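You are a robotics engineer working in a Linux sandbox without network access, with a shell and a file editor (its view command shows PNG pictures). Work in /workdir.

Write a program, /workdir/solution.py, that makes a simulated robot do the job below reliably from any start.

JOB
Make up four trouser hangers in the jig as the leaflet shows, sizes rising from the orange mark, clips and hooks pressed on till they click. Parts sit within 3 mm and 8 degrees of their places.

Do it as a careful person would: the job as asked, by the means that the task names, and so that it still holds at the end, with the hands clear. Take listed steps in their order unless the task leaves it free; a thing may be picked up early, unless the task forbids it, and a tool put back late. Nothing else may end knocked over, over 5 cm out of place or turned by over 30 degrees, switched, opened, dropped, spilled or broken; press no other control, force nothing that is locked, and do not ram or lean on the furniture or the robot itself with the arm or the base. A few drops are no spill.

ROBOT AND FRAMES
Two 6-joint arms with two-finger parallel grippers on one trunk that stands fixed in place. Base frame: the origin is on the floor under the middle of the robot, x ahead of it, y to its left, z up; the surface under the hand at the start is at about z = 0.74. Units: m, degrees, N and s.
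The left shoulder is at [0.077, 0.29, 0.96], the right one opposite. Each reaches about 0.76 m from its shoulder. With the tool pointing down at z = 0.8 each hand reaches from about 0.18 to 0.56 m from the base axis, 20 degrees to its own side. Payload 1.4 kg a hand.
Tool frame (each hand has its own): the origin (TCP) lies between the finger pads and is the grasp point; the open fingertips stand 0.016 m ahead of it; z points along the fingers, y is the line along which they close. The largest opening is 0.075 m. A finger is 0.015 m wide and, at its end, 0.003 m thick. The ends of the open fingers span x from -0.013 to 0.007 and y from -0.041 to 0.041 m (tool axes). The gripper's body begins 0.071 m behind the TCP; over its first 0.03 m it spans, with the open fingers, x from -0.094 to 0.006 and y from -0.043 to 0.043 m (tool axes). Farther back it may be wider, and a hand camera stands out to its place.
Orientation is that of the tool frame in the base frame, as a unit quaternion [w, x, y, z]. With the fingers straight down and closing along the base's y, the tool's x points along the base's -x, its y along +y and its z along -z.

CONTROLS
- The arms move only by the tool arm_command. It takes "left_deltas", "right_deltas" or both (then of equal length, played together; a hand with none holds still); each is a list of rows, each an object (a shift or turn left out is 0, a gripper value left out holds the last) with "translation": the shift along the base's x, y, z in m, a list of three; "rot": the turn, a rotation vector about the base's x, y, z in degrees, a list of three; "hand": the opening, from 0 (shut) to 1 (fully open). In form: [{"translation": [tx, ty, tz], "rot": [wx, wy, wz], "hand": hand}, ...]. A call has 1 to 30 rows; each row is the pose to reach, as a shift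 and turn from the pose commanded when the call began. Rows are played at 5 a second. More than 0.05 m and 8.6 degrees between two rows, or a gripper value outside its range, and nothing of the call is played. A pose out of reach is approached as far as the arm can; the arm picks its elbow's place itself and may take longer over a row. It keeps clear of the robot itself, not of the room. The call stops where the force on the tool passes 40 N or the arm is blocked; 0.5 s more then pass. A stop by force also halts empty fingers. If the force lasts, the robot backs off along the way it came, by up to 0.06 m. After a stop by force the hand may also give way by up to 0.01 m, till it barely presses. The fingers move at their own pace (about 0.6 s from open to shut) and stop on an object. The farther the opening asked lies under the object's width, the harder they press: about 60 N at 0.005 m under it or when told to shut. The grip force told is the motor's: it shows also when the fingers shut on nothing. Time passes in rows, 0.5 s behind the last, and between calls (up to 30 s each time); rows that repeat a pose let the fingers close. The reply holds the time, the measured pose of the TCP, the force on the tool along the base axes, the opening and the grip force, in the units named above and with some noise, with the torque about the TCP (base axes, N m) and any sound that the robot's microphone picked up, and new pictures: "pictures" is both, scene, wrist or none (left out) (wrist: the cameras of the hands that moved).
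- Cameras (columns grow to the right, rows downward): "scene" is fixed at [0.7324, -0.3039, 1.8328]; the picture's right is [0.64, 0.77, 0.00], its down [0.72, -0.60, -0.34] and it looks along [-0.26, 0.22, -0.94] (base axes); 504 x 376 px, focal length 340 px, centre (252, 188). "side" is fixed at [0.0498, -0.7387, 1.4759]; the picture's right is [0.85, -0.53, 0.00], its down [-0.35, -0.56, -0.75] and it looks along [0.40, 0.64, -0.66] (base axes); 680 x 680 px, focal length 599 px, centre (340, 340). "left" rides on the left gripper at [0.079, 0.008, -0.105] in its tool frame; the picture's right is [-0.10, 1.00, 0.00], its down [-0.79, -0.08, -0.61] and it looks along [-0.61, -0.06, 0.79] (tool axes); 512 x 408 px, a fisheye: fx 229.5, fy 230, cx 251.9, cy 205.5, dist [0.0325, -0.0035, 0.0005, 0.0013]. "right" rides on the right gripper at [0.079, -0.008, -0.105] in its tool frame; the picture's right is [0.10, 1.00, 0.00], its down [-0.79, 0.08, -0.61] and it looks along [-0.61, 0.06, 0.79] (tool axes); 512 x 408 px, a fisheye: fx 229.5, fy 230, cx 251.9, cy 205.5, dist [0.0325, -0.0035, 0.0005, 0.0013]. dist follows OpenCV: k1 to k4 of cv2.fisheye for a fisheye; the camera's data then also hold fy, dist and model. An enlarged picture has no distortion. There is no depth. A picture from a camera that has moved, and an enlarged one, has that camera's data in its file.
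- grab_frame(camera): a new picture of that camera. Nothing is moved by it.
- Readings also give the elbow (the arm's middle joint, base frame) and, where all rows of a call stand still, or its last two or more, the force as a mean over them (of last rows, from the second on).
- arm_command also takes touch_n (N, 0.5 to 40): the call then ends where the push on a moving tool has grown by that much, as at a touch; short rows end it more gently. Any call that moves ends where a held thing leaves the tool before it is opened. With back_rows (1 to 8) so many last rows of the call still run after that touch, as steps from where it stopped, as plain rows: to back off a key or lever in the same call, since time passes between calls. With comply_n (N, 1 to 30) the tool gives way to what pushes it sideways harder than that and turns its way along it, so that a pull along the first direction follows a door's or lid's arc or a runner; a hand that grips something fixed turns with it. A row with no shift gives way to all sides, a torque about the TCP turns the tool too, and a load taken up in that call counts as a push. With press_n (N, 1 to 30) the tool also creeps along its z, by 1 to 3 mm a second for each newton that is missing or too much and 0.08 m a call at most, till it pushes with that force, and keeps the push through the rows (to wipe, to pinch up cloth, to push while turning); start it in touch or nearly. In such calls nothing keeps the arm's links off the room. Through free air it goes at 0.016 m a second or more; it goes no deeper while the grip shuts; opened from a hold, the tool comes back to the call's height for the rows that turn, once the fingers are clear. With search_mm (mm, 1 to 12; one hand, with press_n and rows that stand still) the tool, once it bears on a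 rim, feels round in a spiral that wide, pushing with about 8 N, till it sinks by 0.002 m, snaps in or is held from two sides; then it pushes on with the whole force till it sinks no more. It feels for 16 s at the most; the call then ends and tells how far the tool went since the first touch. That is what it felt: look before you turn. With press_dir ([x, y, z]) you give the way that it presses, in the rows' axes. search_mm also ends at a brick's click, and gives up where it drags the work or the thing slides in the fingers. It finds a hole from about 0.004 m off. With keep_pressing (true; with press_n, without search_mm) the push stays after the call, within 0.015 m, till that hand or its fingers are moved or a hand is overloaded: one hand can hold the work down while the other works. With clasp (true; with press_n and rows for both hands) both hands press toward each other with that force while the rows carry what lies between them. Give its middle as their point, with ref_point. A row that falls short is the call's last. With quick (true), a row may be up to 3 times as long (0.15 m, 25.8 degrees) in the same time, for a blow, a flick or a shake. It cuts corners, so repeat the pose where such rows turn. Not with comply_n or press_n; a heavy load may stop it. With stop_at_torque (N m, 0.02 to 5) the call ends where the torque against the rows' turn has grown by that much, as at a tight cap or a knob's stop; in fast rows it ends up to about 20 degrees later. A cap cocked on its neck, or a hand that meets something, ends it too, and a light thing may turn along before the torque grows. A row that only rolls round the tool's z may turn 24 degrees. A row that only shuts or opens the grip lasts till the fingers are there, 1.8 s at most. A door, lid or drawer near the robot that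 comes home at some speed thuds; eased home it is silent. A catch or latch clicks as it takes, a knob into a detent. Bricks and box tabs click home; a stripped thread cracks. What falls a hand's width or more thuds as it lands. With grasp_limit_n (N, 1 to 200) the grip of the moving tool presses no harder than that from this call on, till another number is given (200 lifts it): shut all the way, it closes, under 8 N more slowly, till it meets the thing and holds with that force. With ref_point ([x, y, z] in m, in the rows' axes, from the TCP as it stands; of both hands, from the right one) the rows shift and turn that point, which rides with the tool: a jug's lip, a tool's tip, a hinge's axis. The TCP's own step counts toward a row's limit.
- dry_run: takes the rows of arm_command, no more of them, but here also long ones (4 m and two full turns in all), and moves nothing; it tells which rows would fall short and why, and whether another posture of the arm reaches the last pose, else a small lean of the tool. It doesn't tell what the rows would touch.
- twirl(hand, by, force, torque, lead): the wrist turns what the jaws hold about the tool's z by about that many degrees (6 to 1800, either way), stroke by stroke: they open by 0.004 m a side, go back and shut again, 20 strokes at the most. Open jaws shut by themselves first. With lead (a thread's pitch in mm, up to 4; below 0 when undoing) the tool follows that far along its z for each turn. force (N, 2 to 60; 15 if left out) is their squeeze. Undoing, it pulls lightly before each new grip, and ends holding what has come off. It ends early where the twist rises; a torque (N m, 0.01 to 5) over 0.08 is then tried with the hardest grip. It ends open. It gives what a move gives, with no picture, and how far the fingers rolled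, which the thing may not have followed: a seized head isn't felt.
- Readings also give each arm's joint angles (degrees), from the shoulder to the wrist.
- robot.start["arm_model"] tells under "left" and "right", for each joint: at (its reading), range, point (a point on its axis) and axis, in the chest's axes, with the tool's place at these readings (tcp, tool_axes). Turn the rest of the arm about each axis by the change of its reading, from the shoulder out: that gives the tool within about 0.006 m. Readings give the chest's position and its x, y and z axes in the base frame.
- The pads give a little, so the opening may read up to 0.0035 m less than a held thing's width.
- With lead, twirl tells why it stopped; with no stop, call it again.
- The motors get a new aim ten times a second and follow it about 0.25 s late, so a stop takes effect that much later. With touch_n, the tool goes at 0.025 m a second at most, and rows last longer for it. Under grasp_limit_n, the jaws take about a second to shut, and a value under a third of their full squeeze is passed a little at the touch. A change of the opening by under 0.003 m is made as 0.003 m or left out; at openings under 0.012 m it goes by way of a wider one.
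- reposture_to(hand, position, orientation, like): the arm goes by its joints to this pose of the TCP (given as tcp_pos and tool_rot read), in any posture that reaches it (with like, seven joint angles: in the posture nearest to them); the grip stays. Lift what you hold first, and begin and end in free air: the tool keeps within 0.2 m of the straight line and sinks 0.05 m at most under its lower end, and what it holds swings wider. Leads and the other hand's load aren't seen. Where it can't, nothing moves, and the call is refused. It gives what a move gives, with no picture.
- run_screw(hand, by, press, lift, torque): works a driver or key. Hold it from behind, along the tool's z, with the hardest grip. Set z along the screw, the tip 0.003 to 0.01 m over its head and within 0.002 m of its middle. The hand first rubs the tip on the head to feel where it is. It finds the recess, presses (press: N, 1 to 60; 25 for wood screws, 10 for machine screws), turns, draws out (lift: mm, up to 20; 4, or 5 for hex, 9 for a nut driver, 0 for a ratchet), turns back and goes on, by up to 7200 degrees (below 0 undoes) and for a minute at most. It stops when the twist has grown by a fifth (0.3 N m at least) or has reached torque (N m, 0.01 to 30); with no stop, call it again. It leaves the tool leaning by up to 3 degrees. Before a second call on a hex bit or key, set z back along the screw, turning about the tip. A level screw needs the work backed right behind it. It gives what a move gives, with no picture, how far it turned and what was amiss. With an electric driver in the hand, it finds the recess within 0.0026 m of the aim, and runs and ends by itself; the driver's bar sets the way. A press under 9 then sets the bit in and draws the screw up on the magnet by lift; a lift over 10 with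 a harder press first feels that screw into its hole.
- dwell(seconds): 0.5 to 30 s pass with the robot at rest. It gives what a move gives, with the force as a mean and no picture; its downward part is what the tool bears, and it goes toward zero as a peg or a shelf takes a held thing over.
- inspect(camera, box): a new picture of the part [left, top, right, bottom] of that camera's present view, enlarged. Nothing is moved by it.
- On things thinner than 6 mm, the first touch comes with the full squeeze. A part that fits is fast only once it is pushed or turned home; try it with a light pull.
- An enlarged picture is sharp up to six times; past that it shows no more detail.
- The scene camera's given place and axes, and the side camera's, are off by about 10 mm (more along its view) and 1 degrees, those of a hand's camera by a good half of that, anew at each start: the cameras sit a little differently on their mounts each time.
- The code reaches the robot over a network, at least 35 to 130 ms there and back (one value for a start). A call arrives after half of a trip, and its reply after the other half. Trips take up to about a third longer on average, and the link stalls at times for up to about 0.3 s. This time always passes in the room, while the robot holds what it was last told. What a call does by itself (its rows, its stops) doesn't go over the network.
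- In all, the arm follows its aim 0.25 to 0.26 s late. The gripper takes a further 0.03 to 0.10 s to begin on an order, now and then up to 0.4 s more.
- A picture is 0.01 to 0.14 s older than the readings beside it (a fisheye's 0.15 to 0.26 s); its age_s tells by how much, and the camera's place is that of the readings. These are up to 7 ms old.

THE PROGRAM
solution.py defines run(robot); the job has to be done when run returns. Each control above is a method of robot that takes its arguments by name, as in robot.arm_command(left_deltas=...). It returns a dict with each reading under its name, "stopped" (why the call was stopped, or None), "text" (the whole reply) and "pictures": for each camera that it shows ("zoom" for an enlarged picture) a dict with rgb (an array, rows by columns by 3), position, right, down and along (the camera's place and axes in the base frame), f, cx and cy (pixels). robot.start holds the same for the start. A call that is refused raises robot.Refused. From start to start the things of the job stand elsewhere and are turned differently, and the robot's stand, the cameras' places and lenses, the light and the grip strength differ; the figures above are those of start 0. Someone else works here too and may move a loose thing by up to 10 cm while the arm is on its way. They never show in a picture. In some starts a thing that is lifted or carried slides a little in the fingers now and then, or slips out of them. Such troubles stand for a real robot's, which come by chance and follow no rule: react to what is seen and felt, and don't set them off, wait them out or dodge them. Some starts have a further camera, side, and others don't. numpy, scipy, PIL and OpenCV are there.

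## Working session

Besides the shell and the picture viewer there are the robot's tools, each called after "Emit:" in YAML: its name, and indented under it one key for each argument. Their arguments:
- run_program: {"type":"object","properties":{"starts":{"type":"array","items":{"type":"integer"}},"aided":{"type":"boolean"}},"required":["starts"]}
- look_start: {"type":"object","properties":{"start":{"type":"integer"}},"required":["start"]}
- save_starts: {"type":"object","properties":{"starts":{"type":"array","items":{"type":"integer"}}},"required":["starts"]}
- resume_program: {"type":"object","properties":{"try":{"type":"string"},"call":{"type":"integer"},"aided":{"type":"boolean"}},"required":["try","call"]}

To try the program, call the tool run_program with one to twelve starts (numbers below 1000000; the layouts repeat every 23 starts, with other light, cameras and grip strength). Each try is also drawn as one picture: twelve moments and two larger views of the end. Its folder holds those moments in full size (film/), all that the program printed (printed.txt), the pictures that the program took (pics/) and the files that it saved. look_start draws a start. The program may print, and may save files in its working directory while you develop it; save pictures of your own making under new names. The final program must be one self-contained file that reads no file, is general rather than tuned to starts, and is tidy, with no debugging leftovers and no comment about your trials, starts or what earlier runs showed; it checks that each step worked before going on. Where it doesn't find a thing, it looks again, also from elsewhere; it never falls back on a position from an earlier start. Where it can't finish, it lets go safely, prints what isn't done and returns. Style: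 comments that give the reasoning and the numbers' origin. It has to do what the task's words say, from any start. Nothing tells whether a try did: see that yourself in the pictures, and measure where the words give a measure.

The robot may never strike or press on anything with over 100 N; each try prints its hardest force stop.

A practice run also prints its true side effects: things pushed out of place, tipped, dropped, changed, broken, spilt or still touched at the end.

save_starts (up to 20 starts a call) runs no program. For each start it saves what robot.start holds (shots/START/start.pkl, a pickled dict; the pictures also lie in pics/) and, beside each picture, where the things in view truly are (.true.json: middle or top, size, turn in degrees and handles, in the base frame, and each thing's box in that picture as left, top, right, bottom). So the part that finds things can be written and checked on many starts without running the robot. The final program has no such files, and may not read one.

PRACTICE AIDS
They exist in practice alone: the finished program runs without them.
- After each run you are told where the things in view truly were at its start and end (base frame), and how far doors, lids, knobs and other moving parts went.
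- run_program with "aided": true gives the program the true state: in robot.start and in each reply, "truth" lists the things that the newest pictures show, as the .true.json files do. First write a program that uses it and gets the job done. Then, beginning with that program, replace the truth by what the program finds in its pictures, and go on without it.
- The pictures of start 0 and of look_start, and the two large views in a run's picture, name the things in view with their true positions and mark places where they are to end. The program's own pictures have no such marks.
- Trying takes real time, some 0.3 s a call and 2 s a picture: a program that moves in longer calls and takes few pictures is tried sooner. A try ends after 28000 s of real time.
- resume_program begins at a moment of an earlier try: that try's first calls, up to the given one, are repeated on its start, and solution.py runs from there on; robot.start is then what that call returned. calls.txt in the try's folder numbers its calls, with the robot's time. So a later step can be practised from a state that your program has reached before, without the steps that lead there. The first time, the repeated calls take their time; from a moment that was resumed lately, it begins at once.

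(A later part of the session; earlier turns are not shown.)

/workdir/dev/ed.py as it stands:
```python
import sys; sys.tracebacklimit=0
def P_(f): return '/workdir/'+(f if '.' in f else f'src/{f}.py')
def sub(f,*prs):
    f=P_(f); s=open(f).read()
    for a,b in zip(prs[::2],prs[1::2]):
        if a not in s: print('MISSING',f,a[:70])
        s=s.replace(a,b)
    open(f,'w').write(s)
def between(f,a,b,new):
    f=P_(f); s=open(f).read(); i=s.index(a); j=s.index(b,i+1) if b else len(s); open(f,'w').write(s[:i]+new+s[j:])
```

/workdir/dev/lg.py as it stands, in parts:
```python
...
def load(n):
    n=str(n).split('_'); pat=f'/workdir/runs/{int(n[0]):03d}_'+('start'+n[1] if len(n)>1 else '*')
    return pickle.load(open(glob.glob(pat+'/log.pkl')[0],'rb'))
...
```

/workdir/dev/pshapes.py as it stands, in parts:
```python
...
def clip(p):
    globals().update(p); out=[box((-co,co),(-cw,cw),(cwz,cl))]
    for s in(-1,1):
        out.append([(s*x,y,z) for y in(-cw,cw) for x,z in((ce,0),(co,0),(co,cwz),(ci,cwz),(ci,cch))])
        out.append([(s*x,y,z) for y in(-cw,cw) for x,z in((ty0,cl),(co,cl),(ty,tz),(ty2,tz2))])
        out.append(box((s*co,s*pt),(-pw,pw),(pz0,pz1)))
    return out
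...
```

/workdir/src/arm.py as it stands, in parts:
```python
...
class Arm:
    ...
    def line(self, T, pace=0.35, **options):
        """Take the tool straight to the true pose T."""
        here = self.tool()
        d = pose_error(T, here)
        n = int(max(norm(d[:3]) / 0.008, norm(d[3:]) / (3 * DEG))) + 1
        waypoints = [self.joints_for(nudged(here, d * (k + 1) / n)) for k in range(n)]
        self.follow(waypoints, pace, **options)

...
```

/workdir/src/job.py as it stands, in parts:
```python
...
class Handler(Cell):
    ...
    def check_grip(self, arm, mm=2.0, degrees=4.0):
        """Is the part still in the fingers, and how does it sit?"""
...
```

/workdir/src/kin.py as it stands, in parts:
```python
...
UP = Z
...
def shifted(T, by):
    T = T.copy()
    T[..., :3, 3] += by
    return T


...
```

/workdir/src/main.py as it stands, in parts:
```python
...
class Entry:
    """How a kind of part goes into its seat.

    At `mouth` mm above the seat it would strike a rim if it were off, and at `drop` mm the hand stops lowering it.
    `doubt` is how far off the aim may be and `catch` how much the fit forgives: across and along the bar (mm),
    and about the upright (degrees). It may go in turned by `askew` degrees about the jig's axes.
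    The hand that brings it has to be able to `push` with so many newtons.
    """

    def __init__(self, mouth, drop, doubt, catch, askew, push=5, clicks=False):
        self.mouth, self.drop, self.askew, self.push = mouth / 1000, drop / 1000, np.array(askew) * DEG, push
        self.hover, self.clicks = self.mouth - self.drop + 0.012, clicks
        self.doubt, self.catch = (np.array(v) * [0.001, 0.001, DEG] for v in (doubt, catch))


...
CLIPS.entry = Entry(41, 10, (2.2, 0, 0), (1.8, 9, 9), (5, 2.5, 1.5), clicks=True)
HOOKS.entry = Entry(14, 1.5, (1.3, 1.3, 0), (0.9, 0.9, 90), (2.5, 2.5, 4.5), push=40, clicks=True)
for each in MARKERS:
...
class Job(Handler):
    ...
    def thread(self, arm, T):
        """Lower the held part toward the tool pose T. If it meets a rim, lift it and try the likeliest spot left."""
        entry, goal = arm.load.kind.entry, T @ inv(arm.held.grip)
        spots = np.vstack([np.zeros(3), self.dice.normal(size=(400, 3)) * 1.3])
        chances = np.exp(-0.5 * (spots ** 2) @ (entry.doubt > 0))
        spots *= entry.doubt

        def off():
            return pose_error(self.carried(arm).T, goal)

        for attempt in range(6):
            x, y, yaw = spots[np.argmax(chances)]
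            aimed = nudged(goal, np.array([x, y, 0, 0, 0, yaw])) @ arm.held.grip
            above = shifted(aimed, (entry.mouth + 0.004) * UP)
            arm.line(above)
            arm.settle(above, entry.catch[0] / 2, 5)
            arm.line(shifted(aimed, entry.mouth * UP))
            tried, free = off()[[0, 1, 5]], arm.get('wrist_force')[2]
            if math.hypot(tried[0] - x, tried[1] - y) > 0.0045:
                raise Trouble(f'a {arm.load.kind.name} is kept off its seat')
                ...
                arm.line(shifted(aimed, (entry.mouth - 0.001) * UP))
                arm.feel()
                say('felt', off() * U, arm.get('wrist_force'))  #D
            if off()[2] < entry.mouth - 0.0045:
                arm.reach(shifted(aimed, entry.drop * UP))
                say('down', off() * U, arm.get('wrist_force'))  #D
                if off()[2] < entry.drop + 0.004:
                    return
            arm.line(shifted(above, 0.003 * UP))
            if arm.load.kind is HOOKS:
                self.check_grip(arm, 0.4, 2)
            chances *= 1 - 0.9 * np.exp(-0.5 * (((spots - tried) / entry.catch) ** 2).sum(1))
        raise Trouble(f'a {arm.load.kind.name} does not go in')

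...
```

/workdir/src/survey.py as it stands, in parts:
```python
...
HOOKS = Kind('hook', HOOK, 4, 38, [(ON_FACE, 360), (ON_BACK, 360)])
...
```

```bash
cd /workdir; python3 - <<'E'
exec(open('/workdir/dev/ed.py').read())
sub('main',
"""    The hand that brings it has to be able to `push` with so many newtons.
""","""    The hand that brings it has to be able to `push` with so many newtons, and aims anew after so many `tries`.
""",
"askew, push=5, clicks=False):","askew, push=5, tries=6, clicks=False):",
"self.hover, self.clicks = self.mouth - self.drop + 0.012, clicks","self.hover, self.tries, self.clicks = self.mouth - self.drop + 0.012, tries, clicks",
"Entry(14, 1.5, (1.3, 1.3, 0), (0.9, 0.9, 90), (2.5, 2.5, 4.5), push=40, clicks=True)","Entry(14, 1.5, (1.3, 1.6, 0), (1.1, 1.1, 90), (2.5, 2.5, 4.5), push=40, tries=16, clicks=True)",
"""        chances = np.exp(-0.5 * (spots ** 2) @ (entry.doubt > 0))
""","""        # Large errors of aim are less rare than a bell curve has them.
        chances = (1 + (spots ** 2) @ (entry.doubt > 0) / 3) ** -2.5
""",
"for attempt in range(6):\n            x, y, yaw","for attempt in range(entry.tries):\n            x, y, yaw",
"""            arm.line(shifted(above, 0.003 * UP))
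            if arm.load.kind is HOOKS:
                self.check_grip(arm, 0.4, 2)
            chances *= 1 - 0.9 * np.exp(-0.5 * (((spots - tried) / entry.catch) ** 2).sum(1))
""","""            # If the rim came early, the part hangs lower than was seen.
            early = np.clip(off()[2] - entry.mouth + 0.0015, 0, 0.003)
            goal = shifted(goal, early * UP)
            arm.line(shifted(above, (0.003 + early) * UP))
            if arm.load.kind is HOOKS:
                self.check_grip(arm, 0.4, 2)
            chances *= 1 - 0.97 * np.exp(-0.5 * (((spots - tried) / entry.catch) ** 2).sum(1) ** 2)
""")
E
sed -n '/def thread/,/def fit/p' src/main.py | grep -v '#D$' | head -50; grep -h " hop " runs/031*/out.txt | awk '{for(i=1;i<=NF;i++) if($i ~ /\]$/){n++; if(n==2){print $(i+1); break}} n=0}' | sort -g | awk '{a[NR]=$1} END{for(i=NR;i>NR-25;i--) printf "%s ",a[i]; print NR}'
```

```text
    def thread(self, arm, T):
        """Lower the held part toward the tool pose T. If it meets a rim, lift it and try the likeliest spot left."""
        entry, goal = arm.load.kind.entry, T @ inv(arm.held.grip)
        spots = np.vstack([np.zeros(3), self.dice.normal(size=(400, 3)) * 1.3])
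        # Large errors of aim are less rare than a bell curve has them.
        chances = (1 + (spots ** 2) @ (entry.doubt > 0) / 3) ** -2.5
        spots *= entry.doubt

        def off():
            return pose_error(self.carried(arm).T, goal)

        for attempt in range(entry.tries):
            x, y, yaw = spots[np.argmax(chances)]
            aimed = nudged(goal, np.array([x, y, 0, 0, 0, yaw])) @ arm.held.grip
            above = shifted(aimed, (entry.mouth + 0.004) * UP)
            arm.line(above)
            arm.settle(above, entry.catch[0] / 2, 5)
            arm.line(shifted(aimed, entry.mouth * UP))
            tried, free = off()[[0, 1, 5]], arm.get('wrist_force')[2]
            if math.hypot(tried[0] - x, tried[1] - y) > 0.0045:
                raise Trouble(f'a {arm.load.kind.name} is kept off its seat')
            # Two steps: in a stiff posture 8 mm would push so hard on a rim that the part turns in the fingers.
            for _ in range(2):
                if arm.get('wrist_force')[2] < free + 4 or off()[2] < entry.mouth - 0.0025:
                    arm.line(shifted(arm.tool(), -0.004 * UP))
            # On a rim the arm's give lets the reading sink by 2 mm, with some 5 N.
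            if off()[2] > entry.mouth - 0.0045 and arm.load.kind in MARKERS and attempt % 2:
                arm.line(shifted(aimed, (entry.mouth - 0.001) * UP))
                arm.feel()
            if off()[2] < entry.mouth - 0.0045:
                arm.reach(shifted(aimed, entry.drop * UP))
                if off()[2] < entry.drop + 0.004:
                    return
            # If the rim came early, the part hangs lower than was seen.
            early = np.clip(off()[2] - entry.mouth + 0.0015, 0, 0.003)
            goal = shifted(goal, early * UP)
            arm.line(shifted(above, (0.003 + early) * UP))
            if arm.load.kind is HOOKS:
                self.check_grip(arm, 0.4, 2)
            chances *= 1 - 0.97 * np.exp(-0.5 * (((spots - tried) / entry.catch) ** 2).sum(1) ** 2)
        raise Trouble(f'a {arm.load.kind.name} does not go in')

    def fit(self, arm, seat, grasp):
0.6 -0.0 -0.0 -0.0 -0.1 -0.2 -0.5 -0.5 -0.5 -0.5 -0.5 -0.5 -0.5 -0.5 -0.6 -0.6 -0.6 -0.6 -0.6 -0.6 -0.6 -0.6 -0.6 -0.7 -0.7 306
```

```bash
cd /workdir; sed -i 's/entry.mouth + 0.0015, 0, 0.003)/entry.mouth + 0.0006, 0, 0.003)/' src/main.py; ./build.sh; python3 dev/names.py; cp -r src src_run034
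```

```text
UNDEFINED STATE in resumed
unused: ['LOOP_R', 'resumed']
unused attrs: ['prior'] []
twice: {'run'}
```

Emit:
run_program:
  starts: [138,139,142,144,147,148,149,150,151,152,154,158]

```text
start 138: the program ran to its end; ended at 1803 s after 407 calls; force stops 0; side effects: none; picture: runs/034_start138/film.png
truly, at the start (base frame, m): hanger bar middle [0.385, 0.255, 0.768], turned -90.0 degrees; yellow size marker middle [0.651, -0.236, 0.757], turned 93.0 degrees; hanger bar middle [0.437, 0.255, 0.768], turned -90.0 degrees; green size marker middle [0.318, -0.187, 0.75], turned 100.0 degrees; hanger bar middle [0.489, 0.255, 0.768], turned -90.0 degrees; blue size marker middle [0.564, -0.311, 0.757], turned -67.0 degrees; hanger bar middle [0.348, 0.313, 0.768], turned 91.0 degrees; red size marker middle [0.679, -0.193, 0.757], turned -35.0 degrees; trouser clip middle [0.53, -0.216, 0.758], turned -116.0 degrees; trouser clip middle [0.651, -0.463, 0.757], turned -43.0 degrees; swivel hook middle [0.609, 0.203, 0.755], turned -144.0 degrees; trouser clip middle [0.331, -0.029, 0.755], turned 53.0 degrees; trouser clip middle [0.52, -0.341, 0.758], turned -49.0 degrees; swivel hook middle [0.349, 0.099, 0.755], turned -13.0 degrees; trouser clip middle [0.417, -0.46, 0.757], turned -170.0 degrees; trouser clip middle [0.439, -0.319, 0.758], turned 173.0 degrees
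truly, at the end (base frame, m): hanger bar middle [0.56, -0.035, 0.808], turned -90.0 degrees; yellow size marker middle [0.651, -0.236, 0.757], turned 93.0 degrees; hanger bar middle [0.44, -0.035, 0.808], turned -90.0 degrees; green size marker middle [0.318, -0.187, 0.75], turned 100.0 degrees; hanger bar middle [0.5, -0.034, 0.808], turned -90.0 degrees; blue size marker middle [0.564, -0.311, 0.757], turned -67.0 degrees; hanger bar middle [0.62, -0.044, 0.796], turned 90.0 degrees; red size marker middle [0.679, -0.193, 0.757], turned -35.0 degrees; trouser clip middle [0.53, -0.216, 0.758], turned -116.0 degrees; trouser clip middle [0.651, -0.463, 0.757], turned -43.0 degrees; swivel hook middle [0.609, 0.203, 0.755], turned -144.0 degrees; trouser clip middle [0.331, -0.029, 0.755], turned 53.0 degrees; trouser clip middle [0.52, -0.341, 0.758], turned -49.0 degrees; swivel hook middle [0.349, 0.099, 0.755], turned -13.0 degrees; trouser clip middle [0.417, -0.46, 0.757], turned -170.0 degrees; trouser clip middle [0.439, -0.319, 0.758], turned 173.0 degrees
Stopped, as the bar 4 could not be fitted. Not done: bar 4, left clip 4, left clip 3, left clip 2, left clip 1, right clip 4, right clip 3, right clip 2, right clip 1, red marker, blue marker, green marker, yellow marker, hook 4, hook 3, hook 2, hook 1.

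start 139: the program ran to its end; ended at 3118 s after 1606 calls; force stops 0; side effects: none; picture: runs/034_start139/film.png
truly, at the start (base frame, m): hanger bar middle [0.404, 0.458, 0.768], turned -91.0 degrees; yellow size marker middle [0.564, -0.175, 0.757], turned -172.0 degrees; hanger bar middle [0.72, 0.34, 0.75], turned -92.0 degrees; green size marker middle [0.37, 0.017, 0.757], turned 178.0 degrees; hanger bar middle [0.489, 0.405, 0.768], turned -90.0 degrees; blue size marker middle [0.531, -0.113, 0.757], turned -173.0 degrees; hanger bar middle [0.541, 0.405, 0.768], turned -90.0 degrees; red size marker middle [0.644, -0.201, 0.757], turned 48.0 degrees; trouser clip middle [0.461, -0.239, 0.758], turned -59.0 degrees; trouser clip middle [0.664, -0.131, 0.757], turned 70.0 degrees; swivel hook middle [0.339, 0.488, 0.752], turned -95.0 degrees; trouser clip middle [0.354, -0.126, 0.758], turned 33.0 degrees; trouser clip middle [0.664, -0.304, 0.757], turned -39.0 degrees; swivel hook middle [0.671, 0.501, 0.751], turned -46.0 degrees; trouser clip middle [0.324, -0.061, 0.749], turned -175.0 degrees; trouser clip middle [0.348, -0.23, 0.757], turned -131.0 degrees
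truly, at the end (base frame, m): hanger bar middle [0.559, 0.116, 0.808], turned -90.0 degrees; yellow size marker middle [0.439, 0.115, 0.818], turned -153.0 degrees; hanger bar middle [0.44, 0.115, 0.808], turned -90.0 degrees; green size marker middle [0.499, 0.114, 0.818], turned 139.0 degrees; hanger bar middle [0.619, 0.116, 0.808], turned -90.0 degrees; blue size marker middle [0.559, 0.116, 0.818], turned -178.0 degrees; hanger bar middle [0.499, 0.115, 0.808], turned -90.0 degrees; red size marker middle [0.619, 0.117, 0.818], turned 135.0 degrees; trouser clip middle [0.559, 0.191, 0.795], turned -90.0 degrees; trouser clip middle [0.499, 0.04, 0.795], turned 90.0 degrees; swivel hook middle [0.619, 0.116, 0.86], turned -90.0 degrees; trouser clip middle [0.619, 0.191, 0.795], turned -90.0 degrees; trouser clip middle [0.559, 0.041, 0.795], turned 90.0 degrees; swivel hook middle [0.499, 0.115, 0.86], turned -93.0 degrees; trouser clip middle [0.44, 0.04, 0.795], turned -90.0 degrees; trouser clip middle [0.499, 0.19, 0.795], turned -90.0 degrees
Stopped, as the hook 1 could not be fitted. Not done: hook 1.

start 142: the program ran to its end; ended at 1591 s after 988 calls; force stops 0; side effects: none; picture: runs/034_start142/film.png
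truly, at the start (base frame, m): hanger bar middle [0.254, 0.186, 0.75], turned 78.0 degrees; yellow size marker middle [0.431, -0.326, 0.757], turned 54.0 degrees; hanger bar middle [0.387, 0.255, 0.768], turned -90.0 degrees; green size marker middle [0.443, -0.21, 0.757], turned -117.0 degrees; hanger bar middle [0.439, 0.255, 0.768], turned -90.0 degrees; blue size marker middle [0.321, -0.221, 0.757], turned -115.0 degrees; hanger bar middle [0.491, 0.255, 0.768], turned -90.0 degrees; red size marker middle [0.324, -0.276, 0.757], turned -162.0 degrees; trouser clip middle [0.473, -0.336, 0.758], turned 97.0 degrees; trouser clip middle [0.598, -0.374, 0.758], turned 171.0 degrees; swivel hook middle [0.64, 0.317, 0.749], turned -11.0 degrees; trouser clip middle [0.322, -0.407, 0.758], turned 161.0 degrees; trouser clip middle [0.414, -0.254, 0.758], turned -111.0 degrees; swivel hook middle [0.343, 0.34, 0.756], turned -47.0 degrees; trouser clip middle [0.524, -0.389, 0.758], turned -18.0 degrees; trouser clip middle [0.586, -0.278, 0.758], turned 10.0 degrees
truly, at the end (base frame, m): hanger bar middle [0.39, -0.035, 0.808], turned -90.0 degrees; yellow size marker middle [0.39, -0.035, 0.818], turned 52.0 degrees; hanger bar middle [0.569, -0.034, 0.808], turned -90.0 degrees; green size marker middle [0.449, -0.036, 0.818], turned -97.0 degrees; hanger bar middle [0.449, -0.035, 0.808], turned -90.0 degrees; blue size marker middle [0.51, -0.035, 0.818], turned -51.0 degrees; hanger bar middle [0.51, -0.035, 0.808], turned -90.0 degrees; red size marker middle [0.569, -0.035, 0.818], turned -91.0 degrees; trouser clip middle [0.57, 0.041, 0.795], turned -90.0 degrees; trouser clip middle [0.449, -0.11, 0.795], turned -90.0 degrees; swivel hook middle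 [0.39, -0.036, 0.86], turned -89.0 degrees; trouser clip middle [0.39, -0.11, 0.795], turned -90.0 degrees; trouser clip middle [0.39, 0.04, 0.795], turned -90.0 degrees; swivel hook middle [0.569, -0.034, 0.86], turned -90.0 degrees; trouser clip middle [0.449, 0.04, 0.795], turned -90.0 degrees; trouser clip middle [0.51, -0.11, 0.795], turned -90.0 degrees
Four hangers are made up.

start 144: the program ran to its end; ended at 1859 s after 1079 calls; force stops 0; side effects: none; picture: runs/034_start144/film.png
truly, at the start (base frame, m): hanger bar middle [0.285, 0.255, 0.768], turned -90.0 degrees; yellow size marker middle [0.259, -0.343, 0.757], turned -11.0 degrees; hanger bar middle [0.23, 0.255, 0.759], turned 90.0 degrees; green size marker middle [0.262, -0.072, 0.757], turned 76.0 degrees; hanger bar middle [0.389, 0.255, 0.768], turned -90.0 degrees; blue size marker middle [0.347, -0.453, 0.757], turned 135.0 degrees; hanger bar middle [0.441, 0.255, 0.768], turned -90.0 degrees; red size marker middle [0.357, -0.24, 0.757], turned 67.0 degrees; trouser clip middle [0.332, -0.295, 0.758], turned 157.0 degrees; trouser clip middle [0.261, 0.049, 0.758], turned -109.0 degrees; swivel hook middle [0.478, 0.133, 0.755], turned -50.0 degrees; trouser clip middle [0.223, -0.285, 0.753], turned -169.0 degrees; trouser clip middle [0.231, -0.418, 0.755], turned 133.0 degrees; swivel hook middle [0.586, 0.141, 0.749], turned -164.0 degrees; trouser clip middle [0.447, -0.311, 0.758], turned -170.0 degrees; trouser clip middle [0.404, -0.236, 0.758], turned 132.0 degrees
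truly, at the end (base frame, m): hanger bar middle [0.459, -0.035, 0.808], turned -90.0 degrees; yellow size marker middle [0.339, -0.035, 0.818], turned 52.0 degrees; hanger bar middle [0.339, -0.035, 0.808], turned -90.0 degrees; green size marker middle [0.399, -0.034, 0.818], turned 84.0 degrees; hanger bar middle [0.399, -0.034, 0.808], turned -90.0 degrees; blue size marker middle [0.46, -0.035, 0.818], turned -170.0 degrees; hanger bar middle [0.52, -0.034, 0.808], turned -90.0 degrees; red size marker middle [0.52, -0.034, 0.818], turned 47.0 degrees; trouser clip middle [0.399, 0.041, 0.795], turned -90.0 degrees; trouser clip middle [0.399, -0.109, 0.795], turned 90.0 degrees; swivel hook middle [0.459, -0.035, 0.86], turned -91.0 degrees; trouser clip middle [0.339, -0.11, 0.795], turned -90.0 degrees; trouser clip middle [0.46, -0.11, 0.795], turned -90.0 degrees; swivel hook middle [0.399, -0.034, 0.86], turned -90.0 degrees; trouser clip middle [0.339, 0.04, 0.795], turned -90.0 degrees; trouser clip middle [0.52, -0.109, 0.795], turned -90.0 degrees
Four hangers are made up.

start 147: the program ran to its end; ended at 2429 s after 805 calls; force stops 0; side effects: th clip01 is still touched; picture: runs/034_start147/film.png
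truly, at the start (base frame, m): hanger bar middle [0.235, 0.305, 0.768], turned -90.0 degrees; yellow size marker middle [0.406, -0.2, 0.757], turned -110.0 degrees; hanger bar middle [0.287, 0.305, 0.768], turned -90.0 degrees; green size marker middle [0.518, -0.383, 0.757], turned 39.0 degrees; hanger bar middle [0.339, 0.305, 0.768], turned -90.0 degrees; blue size marker middle [0.55, -0.31, 0.75], turned 84.0 degrees; hanger bar middle [0.391, 0.305, 0.768], turned -90.0 degrees; red size marker middle [0.524, 0.013, 0.757], turned -133.0 degrees; trouser clip middle [0.297, -0.314, 0.758], turned 157.0 degrees; trouser clip middle [0.179, -0.006, 0.754], turned 161.0 degrees; swivel hook middle [0.502, 0.386, 0.755], turned 171.0 degrees; trouser clip middle [0.403, -0.356, 0.758], turned -2.0 degrees; trouser clip middle [0.211, -0.13, 0.758], turned -167.0 degrees; swivel hook middle [0.444, 0.334, 0.755], turned -150.0 degrees; trouser clip middle [0.506, -0.2, 0.758], turned -92.0 degrees; trouser clip middle [0.371, -0.265, 0.758], turned 20.0 degrees
truly, at the end (base frame, m): hanger bar middle [0.289, 0.015, 0.808], turned -90.0 degrees; yellow size marker middle [0.406, -0.2, 0.757], turned -110.0 degrees; hanger bar middle [0.349, 0.016, 0.808], turned -90.0 degrees; green size marker middle [0.518, -0.383, 0.757], turned 39.0 degrees; hanger bar middle [0.47, 0.015, 0.808], turned -90.0 degrees; blue size marker middle [0.55, -0.31, 0.75], turned 84.0 degrees; hanger bar middle [0.41, 0.016, 0.808], turned -90.0 degrees; red size marker middle [0.524, 0.013, 0.757], turned -133.0 degrees; trouser clip middle [0.47, -0.06, 0.795], turned -90.0 degrees; trouser clip middle [0.054, 0.125, 0.148], turned 27.0 degrees; swivel hook middle [0.502,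 0.386, 0.755], turned 171.0 degrees; trouser clip middle [0.349, 0.091, 0.795], turned -90.0 degrees; trouser clip middle [0.349, -0.059, 0.795], turned -90.0 degrees; swivel hook middle [0.444, 0.334, 0.755], turned -150.0 degrees; trouser clip middle [0.289, 0.09, 0.795], turned 90.0 degrees; trouser clip middle [0.41, 0.091, 0.795], turned -90.0 degrees
Stopped, as the right clip 1 could not be fitted. Not done: right clip 1, red marker, blue marker, green marker, yellow marker, hook 4, hook 3, hook 2, hook 1.

start 148: the program ran to its end; ended at 1798 s after 390 calls; force stops 0; side effects: none; picture: runs/034_start148/film.png
truly, at the start (base frame, m): hanger bar middle [0.294, 0.245, 0.768], turned 76.0 degrees; yellow size marker middle [0.279, -0.098, 0.752], turned 25.0 degrees; hanger bar middle [0.627, 0.309, 0.768], turned 83.0 degrees; green size marker middle [0.332, -0.11, 0.757], turned 35.0 degrees; hanger bar middle [0.439, 0.305, 0.768], turned -90.0 degrees; blue size marker middle [0.533, -0.307, 0.757], turned -120.0 degrees; hanger bar middle [0.491, 0.305, 0.768], turned -90.0 degrees; red size marker middle [0.35, -0.262, 0.757], turned -88.0 degrees; trouser clip middle [0.493, -0.232, 0.758], turned 121.0 degrees; trouser clip middle [0.289, -0.162, 0.757], turned -59.0 degrees; swivel hook middle [0.548, 0.222, 0.755], turned -78.0 degrees; trouser clip middle [0.462, -0.397, 0.758], turned 30.0 degrees; trouser clip middle [0.294, -0.045, 0.758], turned -160.0 degrees; swivel hook middle [0.64, -0.002, 0.752], turned 103.0 degrees; trouser clip middle [0.403, -0.406, 0.757], turned 23.0 degrees; trouser clip middle [0.459, -0.307, 0.758], turned -86.0 degrees
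truly, at the end (base frame, m): hanger bar middle [0.389, 0.058, 0.787], turned 74.0 degrees; yellow size marker middle [0.279, -0.098, 0.752], turned 25.0 degrees; hanger bar middle [0.45, 0.016, 0.808], turned 90.0 degrees; green size marker middle [0.332, -0.11, 0.757], turned 35.0 degrees; hanger bar middle [0.51, 0.015, 0.808], turned -90.0 degrees; blue size marker middle [0.533, -0.307, 0.757], turned -120.0 degrees; hanger bar middle [0.57, 0.015, 0.808], turned -90.0 degrees; red size marker middle [0.35, -0.262, 0.757], turned -88.0 degrees; trouser clip middle [0.493, -0.232, 0.758], turned 121.0 degrees; trouser clip middle [0.289, -0.162, 0.757], turned -58.0 degrees; swivel hook middle [0.549, 0.222, 0.755], turned -78.0 degrees; trouser clip middle [0.462, -0.397, 0.758], turned 30.0 degrees; trouser clip middle [0.294, -0.045, 0.758], turned -160.0 degrees; swivel hook middle [0.323, 0.123, 0.755], turned 169.0 degrees; trouser clip middle [0.403, -0.406, 0.757], turned 23.0 degrees; trouser clip middle [0.459, -0.307, 0.758], turned -86.0 degrees
Stopped, as the bar 1 could not be fitted. Not done: bar 1, left clip 4, left clip 3, left clip 2, left clip 1, right clip 4, right clip 3, right clip 2, right clip 1, red marker, blue marker, green marker, yellow marker, hook 4, hook 3, hook 2, hook 1.

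start 149: the program ran to its end; ended at 1430 s after 850 calls; force stops 0; side effects: none; picture: runs/034_start149/film.png
truly, at the start (base frame, m): hanger bar middle [0.285, 0.305, 0.768], turned -90.0 degrees; yellow size marker middle [0.437, -0.391, 0.757], turned 5.0 degrees; hanger bar middle [0.337, 0.305, 0.768], turned -90.0 degrees; green size marker middle [0.576, -0.042, 0.757], turned -105.0 degrees; hanger bar middle [0.389, 0.305, 0.768], turned -90.0 degrees; blue size marker middle [0.341, -0.282, 0.757], turned 177.0 degrees; hanger bar middle [0.441, 0.305, 0.768], turned -90.0 degrees; red size marker middle [0.529, -0.217, 0.757], turned -122.0 degrees; trouser clip middle [0.28, -0.045, 0.758], turned -144.0 degrees; trouser clip middle [0.272, -0.149, 0.758], turned 88.0 degrees; swivel hook middle [0.575, 0.269, 0.751], turned -148.0 degrees; trouser clip middle [0.262, -0.289, 0.758], turned -179.0 degrees; trouser clip middle [0.415, -0.161, 0.758], turned -165.0 degrees; swivel hook middle [0.229, 0.288, 0.749], turned 133.0 degrees; trouser clip middle [0.404, -0.273, 0.758], turned 121.0 degrees; trouser clip middle [0.527, -0.382, 0.758], turned 106.0 degrees
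truly, at the end (base frame, m): hanger bar middle [0.34, 0.014, 0.808], turned 90.0 degrees; yellow size marker middle [0.339, 0.014, 0.818], turned 4.0 degrees; hanger bar middle [0.519, 0.016, 0.808], turned -90.0 degrees; green size marker middle [0.4, 0.014, 0.818], turned -108.0 degrees; hanger bar middle [0.4, 0.015, 0.808], turned -90.0 degrees; blue size marker middle [0.459, 0.015, 0.818], turned -68.0 degrees; hanger bar middle [0.46, 0.015, 0.808], turned -90.0 degrees; red size marker middle [0.519, 0.015, 0.818], turned -75.0 degrees; trouser clip middle [0.34, 0.089, 0.795], turned -90.0 degrees; trouser clip middle [0.4, -0.06, 0.795], turned -90.0 degrees; swivel hook middle [0.46, 0.015, 0.86], turned -89.0 degrees; trouser clip middle [0.46, -0.06, 0.795], turned -90.0 degrees; trouser clip middle [0.519, -0.059, 0.795], turned -90.0 degrees; swivel hook middle [0.4, 0.014, 0.86], turned -89.0 degrees; trouser clip middle [0.4, 0.09, 0.795], turned -90.0 degrees; trouser clip middle [0.46, 0.09, 0.795], turned -90.0 degrees
Four hangers are made up.

start 150: the program ran to its end; ended at 2877 s after 1171 calls; force stops 3, the hardest at 50 N; side effects: none; picture: runs/034_start150/film.png
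truly, at the start (base frame, m): hanger bar middle [0.335, 0.355, 0.768], turned -90.0 degrees; yellow size marker middle [0.609, -0.341, 0.757], turned -119.0 degrees; hanger bar middle [0.387, 0.355, 0.768], turned -90.0 degrees; green size marker middle [0.361, -0.1, 0.757], turned 106.0 degrees; hanger bar middle [0.439, 0.355, 0.768], turned -90.0 degrees; blue size marker middle [0.566, -0.341, 0.757], turned -169.0 degrees; hanger bar middle [0.64, 0.234, 0.759], turned -90.0 degrees; red size marker middle [0.46, -0.239, 0.757], turned 108.0 degrees; trouser clip middle [0.286, -0.121, 0.756], turned -73.0 degrees; trouser clip middle [0.407, -0.361, 0.758], turned -93.0 degrees; swivel hook middle [0.565, 0.24, 0.755], turned -95.0 degrees; trouser clip middle [0.622, -0.096, 0.758], turned 175.0 degrees; trouser clip middle [0.379, -0.247, 0.758], turned 85.0 degrees; swivel hook middle [0.581, 0.463, 0.755], turned -32.0 degrees; trouser clip middle [0.574, -0.194, 0.758], turned -21.0 degrees; trouser clip middle [0.48, -0.348, 0.758], turned 143.0 degrees
truly, at the end (base frame, m): hanger bar middle [0.51, 0.077, 0.808], turned -91.0 degrees; yellow size marker middle [0.608, -0.341, 0.757], turned -119.0 degrees; hanger bar middle [0.57, 0.076, 0.808], turned -91.0 degrees; green size marker middle [0.36, -0.1, 0.757], turned 105.0 degrees; hanger bar middle [0.449, 0.078, 0.808], turned -91.0 degrees; blue size marker middle [0.565, -0.341, 0.757], turned -170.0 degrees; hanger bar middle [0.389, 0.078, 0.808], turned -91.0 degrees; red size marker middle [0.459, -0.239, 0.757], turned 108.0 degrees; trouser clip middle [0.39, 0.153, 0.795], turned -91.0 degrees; trouser clip middle [0.571, 0.151, 0.795], turned -91.0 degrees; swivel hook middle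 [0.564, 0.24, 0.755], turned -95.0 degrees; trouser clip middle [0.448, 0.003, 0.795], turned -91.0 degrees; trouser clip middle [0.511, 0.152, 0.795], turned 89.0 degrees; swivel hook middle [0.581, 0.464, 0.755], turned -32.0 degrees; trouser clip middle [0.569, 0.001, 0.795], turned -91.0 degrees; trouser clip middle [0.45, 0.153, 0.795], turned -91.0 degrees
Stopped, as the right clip 1 could not be fitted. Not done: right clip 1, red marker, blue marker, green marker, yellow marker, hook 4, hook 3, hook 2, hook 1.

start 151: the program ran to its end; ended at 1625 s after 964 calls; force stops 0; side effects: none; picture: runs/034_start151/film.png
truly, at the start (base frame, m): hanger bar middle [0.385, 0.305, 0.768], turned -90.0 degrees; yellow size marker middle [0.516, -0.346, 0.757], turned 127.0 degrees; hanger bar middle [0.437, 0.305, 0.768], turned -90.0 degrees; green size marker middle [0.534, -0.292, 0.757], turned 31.0 degrees; hanger bar middle [0.489, 0.305, 0.768], turned -90.0 degrees; blue size marker middle [0.651, -0.273, 0.757], turned 176.0 degrees; hanger bar middle [0.303, 0.113, 0.75], turned 86.0 degrees; red size marker middle [0.549, -0.188, 0.757], turned 7.0 degrees; trouser clip middle [0.546, -0.253, 0.758], turned 7.0 degrees; trouser clip middle [0.494, -0.149, 0.758], turned 170.0 degrees; swivel hook middle [0.686, 0.433, 0.75], turned 34.0 degrees; trouser clip middle [0.361, -0.038, 0.758], turned -37.0 degrees; trouser clip middle [0.671, -0.404, 0.757], turned 114.0 degrees; swivel hook middle [0.659, 0.363, 0.755], turned -110.0 degrees; trouser clip middle [0.359, -0.266, 0.758], turned -29.0 degrees; trouser clip middle [0.345, -0.381, 0.757], turned -100.0 degrees
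truly, at the end (base frame, m): hanger bar middle [0.619, 0.016, 0.808], turned -90.0 degrees; yellow size marker middle [0.439, 0.016, 0.818], turned -159.0 degrees; hanger bar middle [0.5, 0.014, 0.808], turned -90.0 degrees; green size marker middle [0.499, 0.014, 0.818], turned 85.0 degrees; hanger bar middle [0.56, 0.015, 0.808], turned -90.0 degrees; blue size marker middle [0.56, 0.015, 0.818], turned -158.0 degrees; hanger bar middle [0.439, 0.015, 0.808], turned 90.0 degrees; red size marker middle [0.62, 0.016, 0.818], turned -42.0 degrees; trouser clip middle [0.439, 0.09, 0.795], turned -90.0 degrees; trouser clip middle [0.5, -0.061, 0.795], turned -90.0 degrees; swivel hook middle [0.5, 0.014, 0.86], turned -89.0 degrees; trouser clip middle [0.5, 0.089, 0.795], turned -90.0 degrees; trouser clip middle [0.56, -0.06, 0.795], turned 90.0 degrees; swivel hook middle [0.619, 0.015, 0.86], turned -90.0 degrees; trouser clip middle [0.619, -0.059, 0.795], turned 90.0 degrees; trouser clip middle [0.56, 0.09, 0.795], turned -90.0 degrees
Four hangers are made up.

start 152: the program ran to its end; ended at 1607 s after 978 calls; force stops 0; side effects: none; picture: runs/034_start152/film.png
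truly, at the start (base frame, m): hanger bar middle [0.295, 0.236, 0.768], turned 92.0 degrees; yellow size marker middle [0.5, -0.293, 0.757], turned -53.0 degrees; hanger bar middle [0.387, 0.305, 0.768], turned -90.0 degrees; green size marker middle [0.476, -0.244, 0.757], turned -45.0 degrees; hanger bar middle [0.439, 0.305, 0.768], turned -90.0 degrees; blue size marker middle [0.387, -0.233, 0.757], turned -32.0 degrees; hanger bar middle [0.491, 0.305, 0.768], turned -90.0 degrees; red size marker middle [0.402, -0.179, 0.757], turned 52.0 degrees; trouser clip middle [0.62, -0.243, 0.758], turned -80.0 degrees; trouser clip middle [0.316, -0.065, 0.758], turned 27.0 degrees; swivel hook middle [0.568, 0.429, 0.754], turned -127.0 degrees; trouser clip middle [0.618, -0.174, 0.758], turned -10.0 degrees; trouser clip middle [0.596, -0.369, 0.758], turned -91.0 degrees; swivel hook middle [0.581, 0.371, 0.755], turned -60.0 degrees; trouser clip middle [0.513, -0.175, 0.758], turned -47.0 degrees; trouser clip middle [0.275, -0.118, 0.754], turned 41.0 degrees
truly, at the end (base frame, m): hanger bar middle [0.57, 0.015, 0.808], turned 90.0 degrees; yellow size marker middle [0.39, 0.015, 0.818], turned -55.0 degrees; hanger bar middle [0.51, 0.015, 0.808], turned -90.0 degrees; green size marker middle [0.45, 0.015, 0.818], turned -6.0 degrees; hanger bar middle [0.45, 0.015, 0.808], turned -90.0 degrees; blue size marker middle [0.51, 0.015, 0.818], turned -101.0 degrees; hanger bar middle [0.39, 0.016, 0.808], turned -90.0 degrees; red size marker middle [0.57, 0.014, 0.818], turned 51.0 degrees; trouser clip middle [0.39, 0.091, 0.795], turned -90.0 degrees; trouser clip middle [0.51, 0.09, 0.795], turned -90.0 degrees; swivel hook middle [0.39, 0.015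, 0.86], turned -91.0 degrees; trouser clip middle [0.45, -0.06, 0.795], turned 90.0 degrees; trouser clip middle [0.45, 0.09, 0.795], turned -90.0 degrees; swivel hook middle [0.51, 0.015, 0.86], turned -89.0 degrees; trouser clip middle [0.57, 0.09, 0.795], turned -90.0 degrees; trouser clip middle [0.57, -0.06, 0.795], turned -90.0 degrees
Four hangers are made up.

start 154: the program ran to its end; ended at 1799 s after 1249 calls; force stops 0; side effects: none; picture: runs/034_start154/film.png
truly, at the start (base frame, m): hanger bar middle [0.266, 0.266, 0.768], turned 96.0 degrees; yellow size marker middle [0.327, -0.195, 0.757], turned -99.0 degrees; hanger bar middle [0.599, 0.315, 0.75], turned 88.0 degrees; green size marker middle [0.579, -0.154, 0.757], turned 112.0 degrees; hanger bar middle [0.389, 0.305, 0.768], turned -90.0 degrees; blue size marker middle [0.546, -0.236, 0.757], turned 34.0 degrees; hanger bar middle [0.441, 0.305, 0.768], turned -90.0 degrees; red size marker middle [0.454, -0.158, 0.757], turned -164.0 degrees; trouser clip middle [0.433, -0.213, 0.758], turned 67.0 degrees; trouser clip middle [0.271, -0.047, 0.758], turned -91.0 degrees; swivel hook middle [0.333, 0.199, 0.755], turned -51.0 degrees; trouser clip middle [0.427, -0.336, 0.758], turned 104.0 degrees; trouser clip middle [0.292, -0.411, 0.757], turned 171.0 degrees; swivel hook middle [0.521, 0.177, 0.755], turned -102.0 degrees; trouser clip middle [0.529, -0.368, 0.758], turned 125.0 degrees; trouser clip middle [0.223, -0.103, 0.753], turned 106.0 degrees
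truly, at the end (base frame, m): hanger bar middle [0.4, 0.015, 0.808], turned 90.0 degrees; yellow size marker middle [0.339, 0.014, 0.818], turned -103.0 degrees; hanger bar middle [0.339, 0.015, 0.808], turned -90.0 degrees; green size marker middle [0.4, 0.015, 0.818], turned 112.0 degrees; hanger bar middle [0.46, 0.015, 0.808], turned -90.0 degrees; blue size marker middle [0.46, 0.015, 0.818], turned 35.0 degrees; hanger bar middle [0.52, 0.015, 0.808], turned -90.0 degrees; red size marker middle [0.519, 0.014, 0.818], turned 127.0 degrees; trouser clip middle [0.52, -0.06, 0.795], turned 90.0 degrees; trouser clip middle [0.4, -0.06, 0.795], turned 91.0 degrees; swivel hook middle [0.46, 0.015, 0.86], turned -88.0 degrees; trouser clip middle [0.339, 0.09, 0.795], turned -90.0 degrees; trouser clip middle [0.399, 0.09, 0.795], turned -90.0 degrees; swivel hook middle [0.339, 0.014, 0.86], turned -91.0 degrees; trouser clip middle [0.46, 0.09, 0.795], turned -90.0 degrees; trouser clip middle [0.52, 0.09, 0.795], turned -90.0 degrees
Four hangers are made up.

start 158: the program ran to its end; ended at 1734 s after 1039 calls; force stops 0; side effects: none; picture: runs/034_start158/film.png
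truly, at the start (base frame, m): hanger bar middle [0.33, 0.159, 0.759], turned -88.0 degrees; yellow size marker middle [0.556, -0.296, 0.757], turned -35.0 degrees; hanger bar middle [0.437, 0.255, 0.768], turned -90.0 degrees; green size marker middle [0.703, -0.033, 0.75], turned 91.0 degrees; hanger bar middle [0.489, 0.255, 0.768], turned -90.0 degrees; blue size marker middle [0.548, -0.475, 0.752], turned -116.0 degrees; hanger bar middle [0.541, 0.255, 0.768], turned -90.0 degrees; red size marker middle [0.655, -0.463, 0.757], turned 169.0 degrees; trouser clip middle [0.364, -0.012, 0.758], turned -49.0 degrees; trouser clip middle [0.629, -0.202, 0.758], turned -31.0 degrees; swivel hook middle [0.673, 0.194, 0.754], turned -152.0 degrees; trouser clip middle [0.552, -0.204, 0.758], turned -60.0 degrees; trouser clip middle [0.566, -0.384, 0.758], turned 7.0 degrees; swivel hook middle [0.581, 0.201, 0.755], turned 147.0 degrees; trouser clip middle [0.499, -0.215, 0.758], turned -138.0 degrees; trouser clip middle [0.374, -0.107, 0.758], turned -177.0 degrees
truly, at the end (base frame, m): hanger bar middle [0.619, -0.035, 0.808], turned -90.0 degrees; yellow size marker middle [0.441, -0.035, 0.818], turned -35.0 degrees; hanger bar middle [0.5, -0.035, 0.808], turned -90.0 degrees; green size marker middle [0.5, -0.035, 0.818], turned 97.0 degrees; hanger bar middle [0.56, -0.036, 0.808], turned -90.0 degrees; blue size marker middle [0.561, -0.036, 0.818], turned -7.0 degrees; hanger bar middle [0.44, -0.035, 0.808], turned -90.0 degrees; red size marker middle [0.62, -0.035, 0.818], turned -151.0 degrees; trouser clip middle [0.44, 0.04, 0.795], turned -90.0 degrees; trouser clip middle [0.44, -0.11, 0.795], turned -90.0 degrees; swivel hook middle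 [0.5, -0.035, 0.86], turned -90.0 degrees; trouser clip middle [0.5, 0.04, 0.795], turned -90.0 degrees; trouser clip middle [0.56, -0.111, 0.795], turned -90.0 degrees; swivel hook middle [0.619, -0.035, 0.86], turned -91.0 degrees; trouser clip middle [0.62, -0.11, 0.795], turned -90.0 degrees; trouser clip middle [0.56, 0.039, 0.795], turned 90.0 degrees
Four hangers are made up.
```

```bash
cd /workdir; M=14 python3 dev/st.py 34 | cut -c1-150
```

```text
34_138 (L0) b1 b1 b1 b1 c1 | c407 p104 END real 11282 s cpu 4822 s
   c72 p19 [ready] NOTE flipped green marker
   c205 p54 [left clip 4] the left clip 4 is not well seated check_seat<fit
   c218 p56 [left clip 4] the fingers did not close on the part as planned close_on<pick
   c224 p56 [left clip 4] NOTE leaning 20 48
   c229 p58 [left clip 4] NOTE leaning 34 59
   c229 p59 [left clip 4] a clip is hard to see pick
   c234 p59 [left clip 4] NOTE leaning 5 44
   c238 p62 [left clip 4] a clip is hard to see pick
   c240 p62 [left clip 4] NOTE afresh
   c243 p62 [left clip 4] NOTE leaning 45 50
   c243 p63 [left clip 4] NOTE bar off 4.7 [-1.2 -0.4 2.4]
   c245 p64 [left clip 4] NOTE bar off 4.7 [-0.7 -0.6 2.1]
   c247 p64 [bar 4] NOTE leaning 38 40
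   c247 p65 [bar 4] a bar is not where it was take_up
34_139 (L1) b3 b1 b1 b1 c2 c1 c1 c1 c1 c1 c1 c1 m2 m1 m2 m2 h12 h20 h3 | c1606 p323 END real 6802 s cpu 983 s
   c155 p38 [bar 1] the part is not seen in the other hand hand_over+++
   c179 p45 [bar 1] NOTE swung 78 72 [0 6.4 0.8 10.2 18.5 -17.9]
   c181 p46 [bar 1] NOTE afresh
   c283 p66 [left clip 3] ! ['stopped in (right hand): the held thing left the tool
   c283 p66 [left clip 3] the right arm was stopped (stopped in row 6 (right hand): the held thing left the tool; 
   c303 p71 [left clip 3] the part is not seen in the other hand hand_over
   c731 p158 [yellow marker] NOTE leaning 0 0
   c731 p159 [yellow marker] a yellow marker is not where it was take_up
   c794 p173 [hook 4] the part is not seen in the other hand hand_over
   c820 p179 [hook 4] a hook is kept off its seat thread<fit
   c826 p183 [hook 4] a hook has turned in the fingers aim<fit
   c853 p189 [hook 4] a pose is out of reach joints_for<line<thread<fit
   c968 p200 [hook 4] NOTE leaning 6 8
   c968 p201 [hook 4] a hook is not in its seat check_seat<fit
34_142 (L4) b4 b1 b1 b1 c1 c1 c2 c1 c1 c1 c1 c1 m1 m1 m1 m1 h1 h11 h1 h3 | c988 p200 END real 2996 s cpu 114 s
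   c626 p129 [blue marker] ! ["stopped in (right hand): the force on the tool changed by as much as was asked
   c626 p129 [blue marker] the hand did not get to its grasp close_on<pick
   c925 p187 [hook 1] NOTE swung 48 26 [-24 0.5 -23.8 -9.3 41 2.8]
34_144 (L6) b1 b1 b1 b1 c1 c2 c1 c1 c1 c1 c2 c1 m2 m1 m1 m2 h1 h2 h2 h1 | c1079 p229 END real 3297 s cpu 182 s
   c510 p108 [right clip 2] the right clip 2 is not well seated check_seat<fit
   c514 p108 [right clip 2] NOTE leaning 37 66
   c524 p111 [right clip 2] NOTE swung 39 34 [0.6 7.3 -0.5 -20.4 2.3 -2.8]
   c527 p113 [right clip 2] the part is not seen in the other hand hand_over
   c529 p114 [right clip 2] NOTE swung 32 32 [-0.2 0.2 0.1 0.1 0.1 0.1]
   c534 p116 [right clip 2] the part is not seen in the other hand hand_over
   c536 p117 [right clip 2] NOTE swung 28 28 [-0 0.5 -0.2 1.2 0.6 1.3]
   c539 p118 [right clip 2] ! ["stopped in (left hand): the force on the tool changed by as much as was asked
   c595 p128 [right clip 1] NOTE leaning 43 45
   c729 p160 [yellow marker] ! ['stopped in (right hand): the held thing left the tool
   c729 p160 [yellow marker] the right arm was stopped (stopped in row 6 (right hand): the held thing left the tool; 
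   c731 p161 [yellow marker] NOTE swung 3 -2 [-0.5 -0.3 -15 -0 0 0]
   c901 p193 [hook 2] ! ['stopped in (left hand): the held thing left the tool
   c901 p193 [hook 2] the left arm was stopped (stopped in row 6 (left hand): the held thing left the tool; 
34_147 (L9) b1 b1 b1 b1 c1 c1 c1 c1 c1 c1 c1 | c805 p180 END real 22504 s cpu 12519 s
   c66 p19 [bring out clip 20] === bring out clip 20
   c68 p19 [bring out clip 20] NOTE leaning 42 42
   c74 p20 [bring out clip 20] ! ['heard: thud' 'stopped in (right hand): the held thing left the tool
   c74 p20 [bring out clip 20] the right arm was stopped (stopped in row 7 (right hand): the held thing left the tool; 
   c76 p21 [bring out clip 20] NOTE swung 0 -30 [0 0 0 0 0 0]
   c109 p22 [bring out clip 20] NOTE leaning 5 7
   c125 p23 [bring out clip 20] NOTE leaning 4 6
   c127 p24 [bring out clip 20] NOTE leaning 6 14
   c129 p25 [bring out clip 20] NOTE leaning 5 7
   c131 p26 [bring out clip 20] NOTE leaning 11 31
   c133 p27 [bring out clip 20] NOTE leaning 12 39
   c135 p28 [bring out clip 20] NOTE leaning 15 29
   c137 p29 [bring out clip 20] NOTE leaning 6 26
   c139 p30 [bring out clip 20] NOTE leaning 8 29
34_148 (L10) b1 b1 b1 | c390 p97 END real 20758 s cpu 12228 s
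   c60 p16 [bring out hook 20] === bring out hook 20
   c133 p34 [bar 2] ! ['stopped in (left hand): the held thing left the tool
   c133 p34 [bar 2] the left arm was stopped (stopped in row 11 (left hand): the held thing left the tool; 
   c148 p38 [bar 2] a bar is hard to see pick
   c177 p46 [bar 1] ! ["stopped in (left hand): the force on the tool changed by as much as was asked
   c177 p46 [bar 1] the hand did not get to its grasp close_on<pick+
   c198 p50 [bar 1] the fingers did not close on the part as planned close_on<pick
   c204 p50 [bar 1] NOTE leaning 32 46
   c208 p52 [bar 1] NOTE leaning 34 48
   c208 p53 [bar 1] a bar is hard to see pick
   c217 p55 [bar 1] NOTE leaning 43 59
   c217 p56 [bar 1] a bar is hard to see pick+
   c237 p61 [bar 1] the fingers did not close on the part as planned close_on<pick
   c242 p61 [bar 1] NOTE leaning 2 3
34_149 (L11) b1 b1 b1 b1 c1 c1 c1 c1 c1 c1 c1 c1 m1 m1 m1 m1 h1 h1 h1 h2 | c850 p187 END real 2560 s cpu 121 s
   c240 p58 [left clip 2] NOTE leaning 0 0
   c240 p59 [left clip 2] a clip is not where it was pick
   c699 p155 [hook 3] NOTE swung 46 40 [-2.5 11.4 -40.7 24.6 8.2 1.2]
   c700 p156 [hook 3] ! ['stopped in (left hand): the held thing left the tool
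   c700 p156 [hook 3] the left arm was stopped (stopped in row 5 (left hand): the held thing left the tool; 
34_150 (L12) b1 b1 b1 b1 c2 c1 c1 c1 c1 c17 c1 | c1171 p246 END real 16651 s cpu 6871 s
   c380 p87 [right clip 4] ! ['stopped in (left hand): the force on the tool passed its limit at 40 N
   c518 p100 [right clip 3] the right clip 3 has not clicked fit
   c543 p105 [right clip 3] NOTE swung 35 32 [2.9 -3.1 -1.1 1.7 -0.8 8.5]
   c547 p108 [right clip 3] NOTE swung 52 50 [3.9 -0.3 -6.9 -0.1 -5.9 -0.3]
   c548 p110 [right clip 3] a clip has turned in the fingers aim<fit
   c560 p114 [right clip 3] ! ["stopped in (left hand): the force on the tool changed by as much as was asked+++++
   c602 p114 [right clip 3] a clip does not go in thread<fit
   c612 p118 [right clip 3] ! ['stopped in (left hand): the force on the tool passed its limit at 50 N
   c632 p118 [right clip 3] ! ['stopped in (left hand): the force on the tool passed its limit at 40 N
   c632 p118 [right clip 3] the left arm was stopped (stopped in row 5 (left hand): the force on the tool passed its limit at 40 N (the re
   c673 p122 [right clip 3] ! ["stopped in (left hand): the force on the tool changed by as much as was asked+
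   c693 p122 [right clip 3] a clip does not go in thread<fit
   c695 p123 [right clip 3] NOTE afresh
   c697 p123 [right clip 3] ! ["stopped in (left hand): the force on the tool changed by as much as was asked
34_151 (L13) b1 b1 b1 b1 c1 c1 c1 c1 c1 c1 c2 c1 m1 m2 m2 m2 h3 h1 h1 h1 | c964 p198 END real 2938 s cpu 125 s
   c467 p102 [right clip 2] NOTE swung 28 28 [0.1 0.7 -0.4 0.2 0.1 0.2]
   c852 p175 [hook 2] NOTE swung 60 53 [8.8 -2.8 -41 -25.9 -8.7 -6.1]
   c861 p177 [hook 2] the fingers did not close on the part as planned close_on<hand_over
34_152 (L14) b1 b4 b1 b1 c1 c1 c1 c1 c1 c2 c1 c1 m1 m1 m1 m1 h7 h1 h1 h1 | c978 p203 END real 2905 s cpu 118 s
   c484 p99 [right clip 2] ! ['heard: thud' 'stopped in (left hand): the held thing left the tool
   c484 p99 [right clip 2] the left arm was stopped (stopped in row 7 (left hand): the held thing left the tool; 
   c625 p130 [blue marker] NOTE jig again 0.29 [-0.4 0.3 -0.3 0.1 -0 0.1]
   c701 p151 [hook 4] nopath right [-20.1 14.7 85.1 75 0 -0.1] [68.7 69.6 70 -47.6 40.8 -110.2] [array([223.1 482.4 80.4]) array([44
   c701 p151 [hook 4] there is no free path travel<hand_over
   c704 p152 [hook 4] nopath right [-20.1 14.8 85.1 75 0 -0.1] [68.8 69.5 70.1 -47.2 40.9 -110.2] [array([222.6 483.7 80.4]) array([
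   c704 p152 [hook 4] there is no free path travel<hand_over
   c730 p157 [hook 4] ! ['stopped in (left hand): the held thing left the tool
   c730 p157 [hook 4] the left arm was stopped (stopped in row 5 (left hand): the held thing left the tool; 
34_154 (L16) b1 b1 b1 b1 c1 c2 c2 c2 c1 c1 c1 c1 m2 m1 m1 m2 h19 h12 h9 h1 | c1249 p234 END real 3231 s cpu 123 s
   c70 p21 [bring out clip 10.1] === bring out clip 10.1
   c878 p176 [hook 4] a hook does not go in thread<fit
34_158 (L20) b1 b1 b1 b1 c1 c1 c1 c1 c1 c1 c1 c1 m2 m1 m1 m2 h8 h2 h1 h5 | c1039 p213 END real 3135 s cpu 147 s
   c59 p15 [ready] NOTE flipped green marker
   c61 p15 [ready] NOTE leaning 35 68
   c63 p17 [bring out green marker 20] === bring out green marker 20
   c472 p105 [right clip 2] the fingers did not close on the part as planned close_on<pick
   c536 p116 [right clip 1] NOTE leaning 0 0
   c536 p117 [right clip 1] a clip is not where it was take_up
   c911 p188 [hook 2] NOTE swung 51 46 [-8.5 3.2 -32.9 18.5 6.3 -5.4]
bar 47 first 0.94 mean 1.2 | clip 79 first 0.86 mean 1.3 | marker 32 first 0.62 mean 1.4 | hook 31 first 0.48 mean 4.4 | 
```

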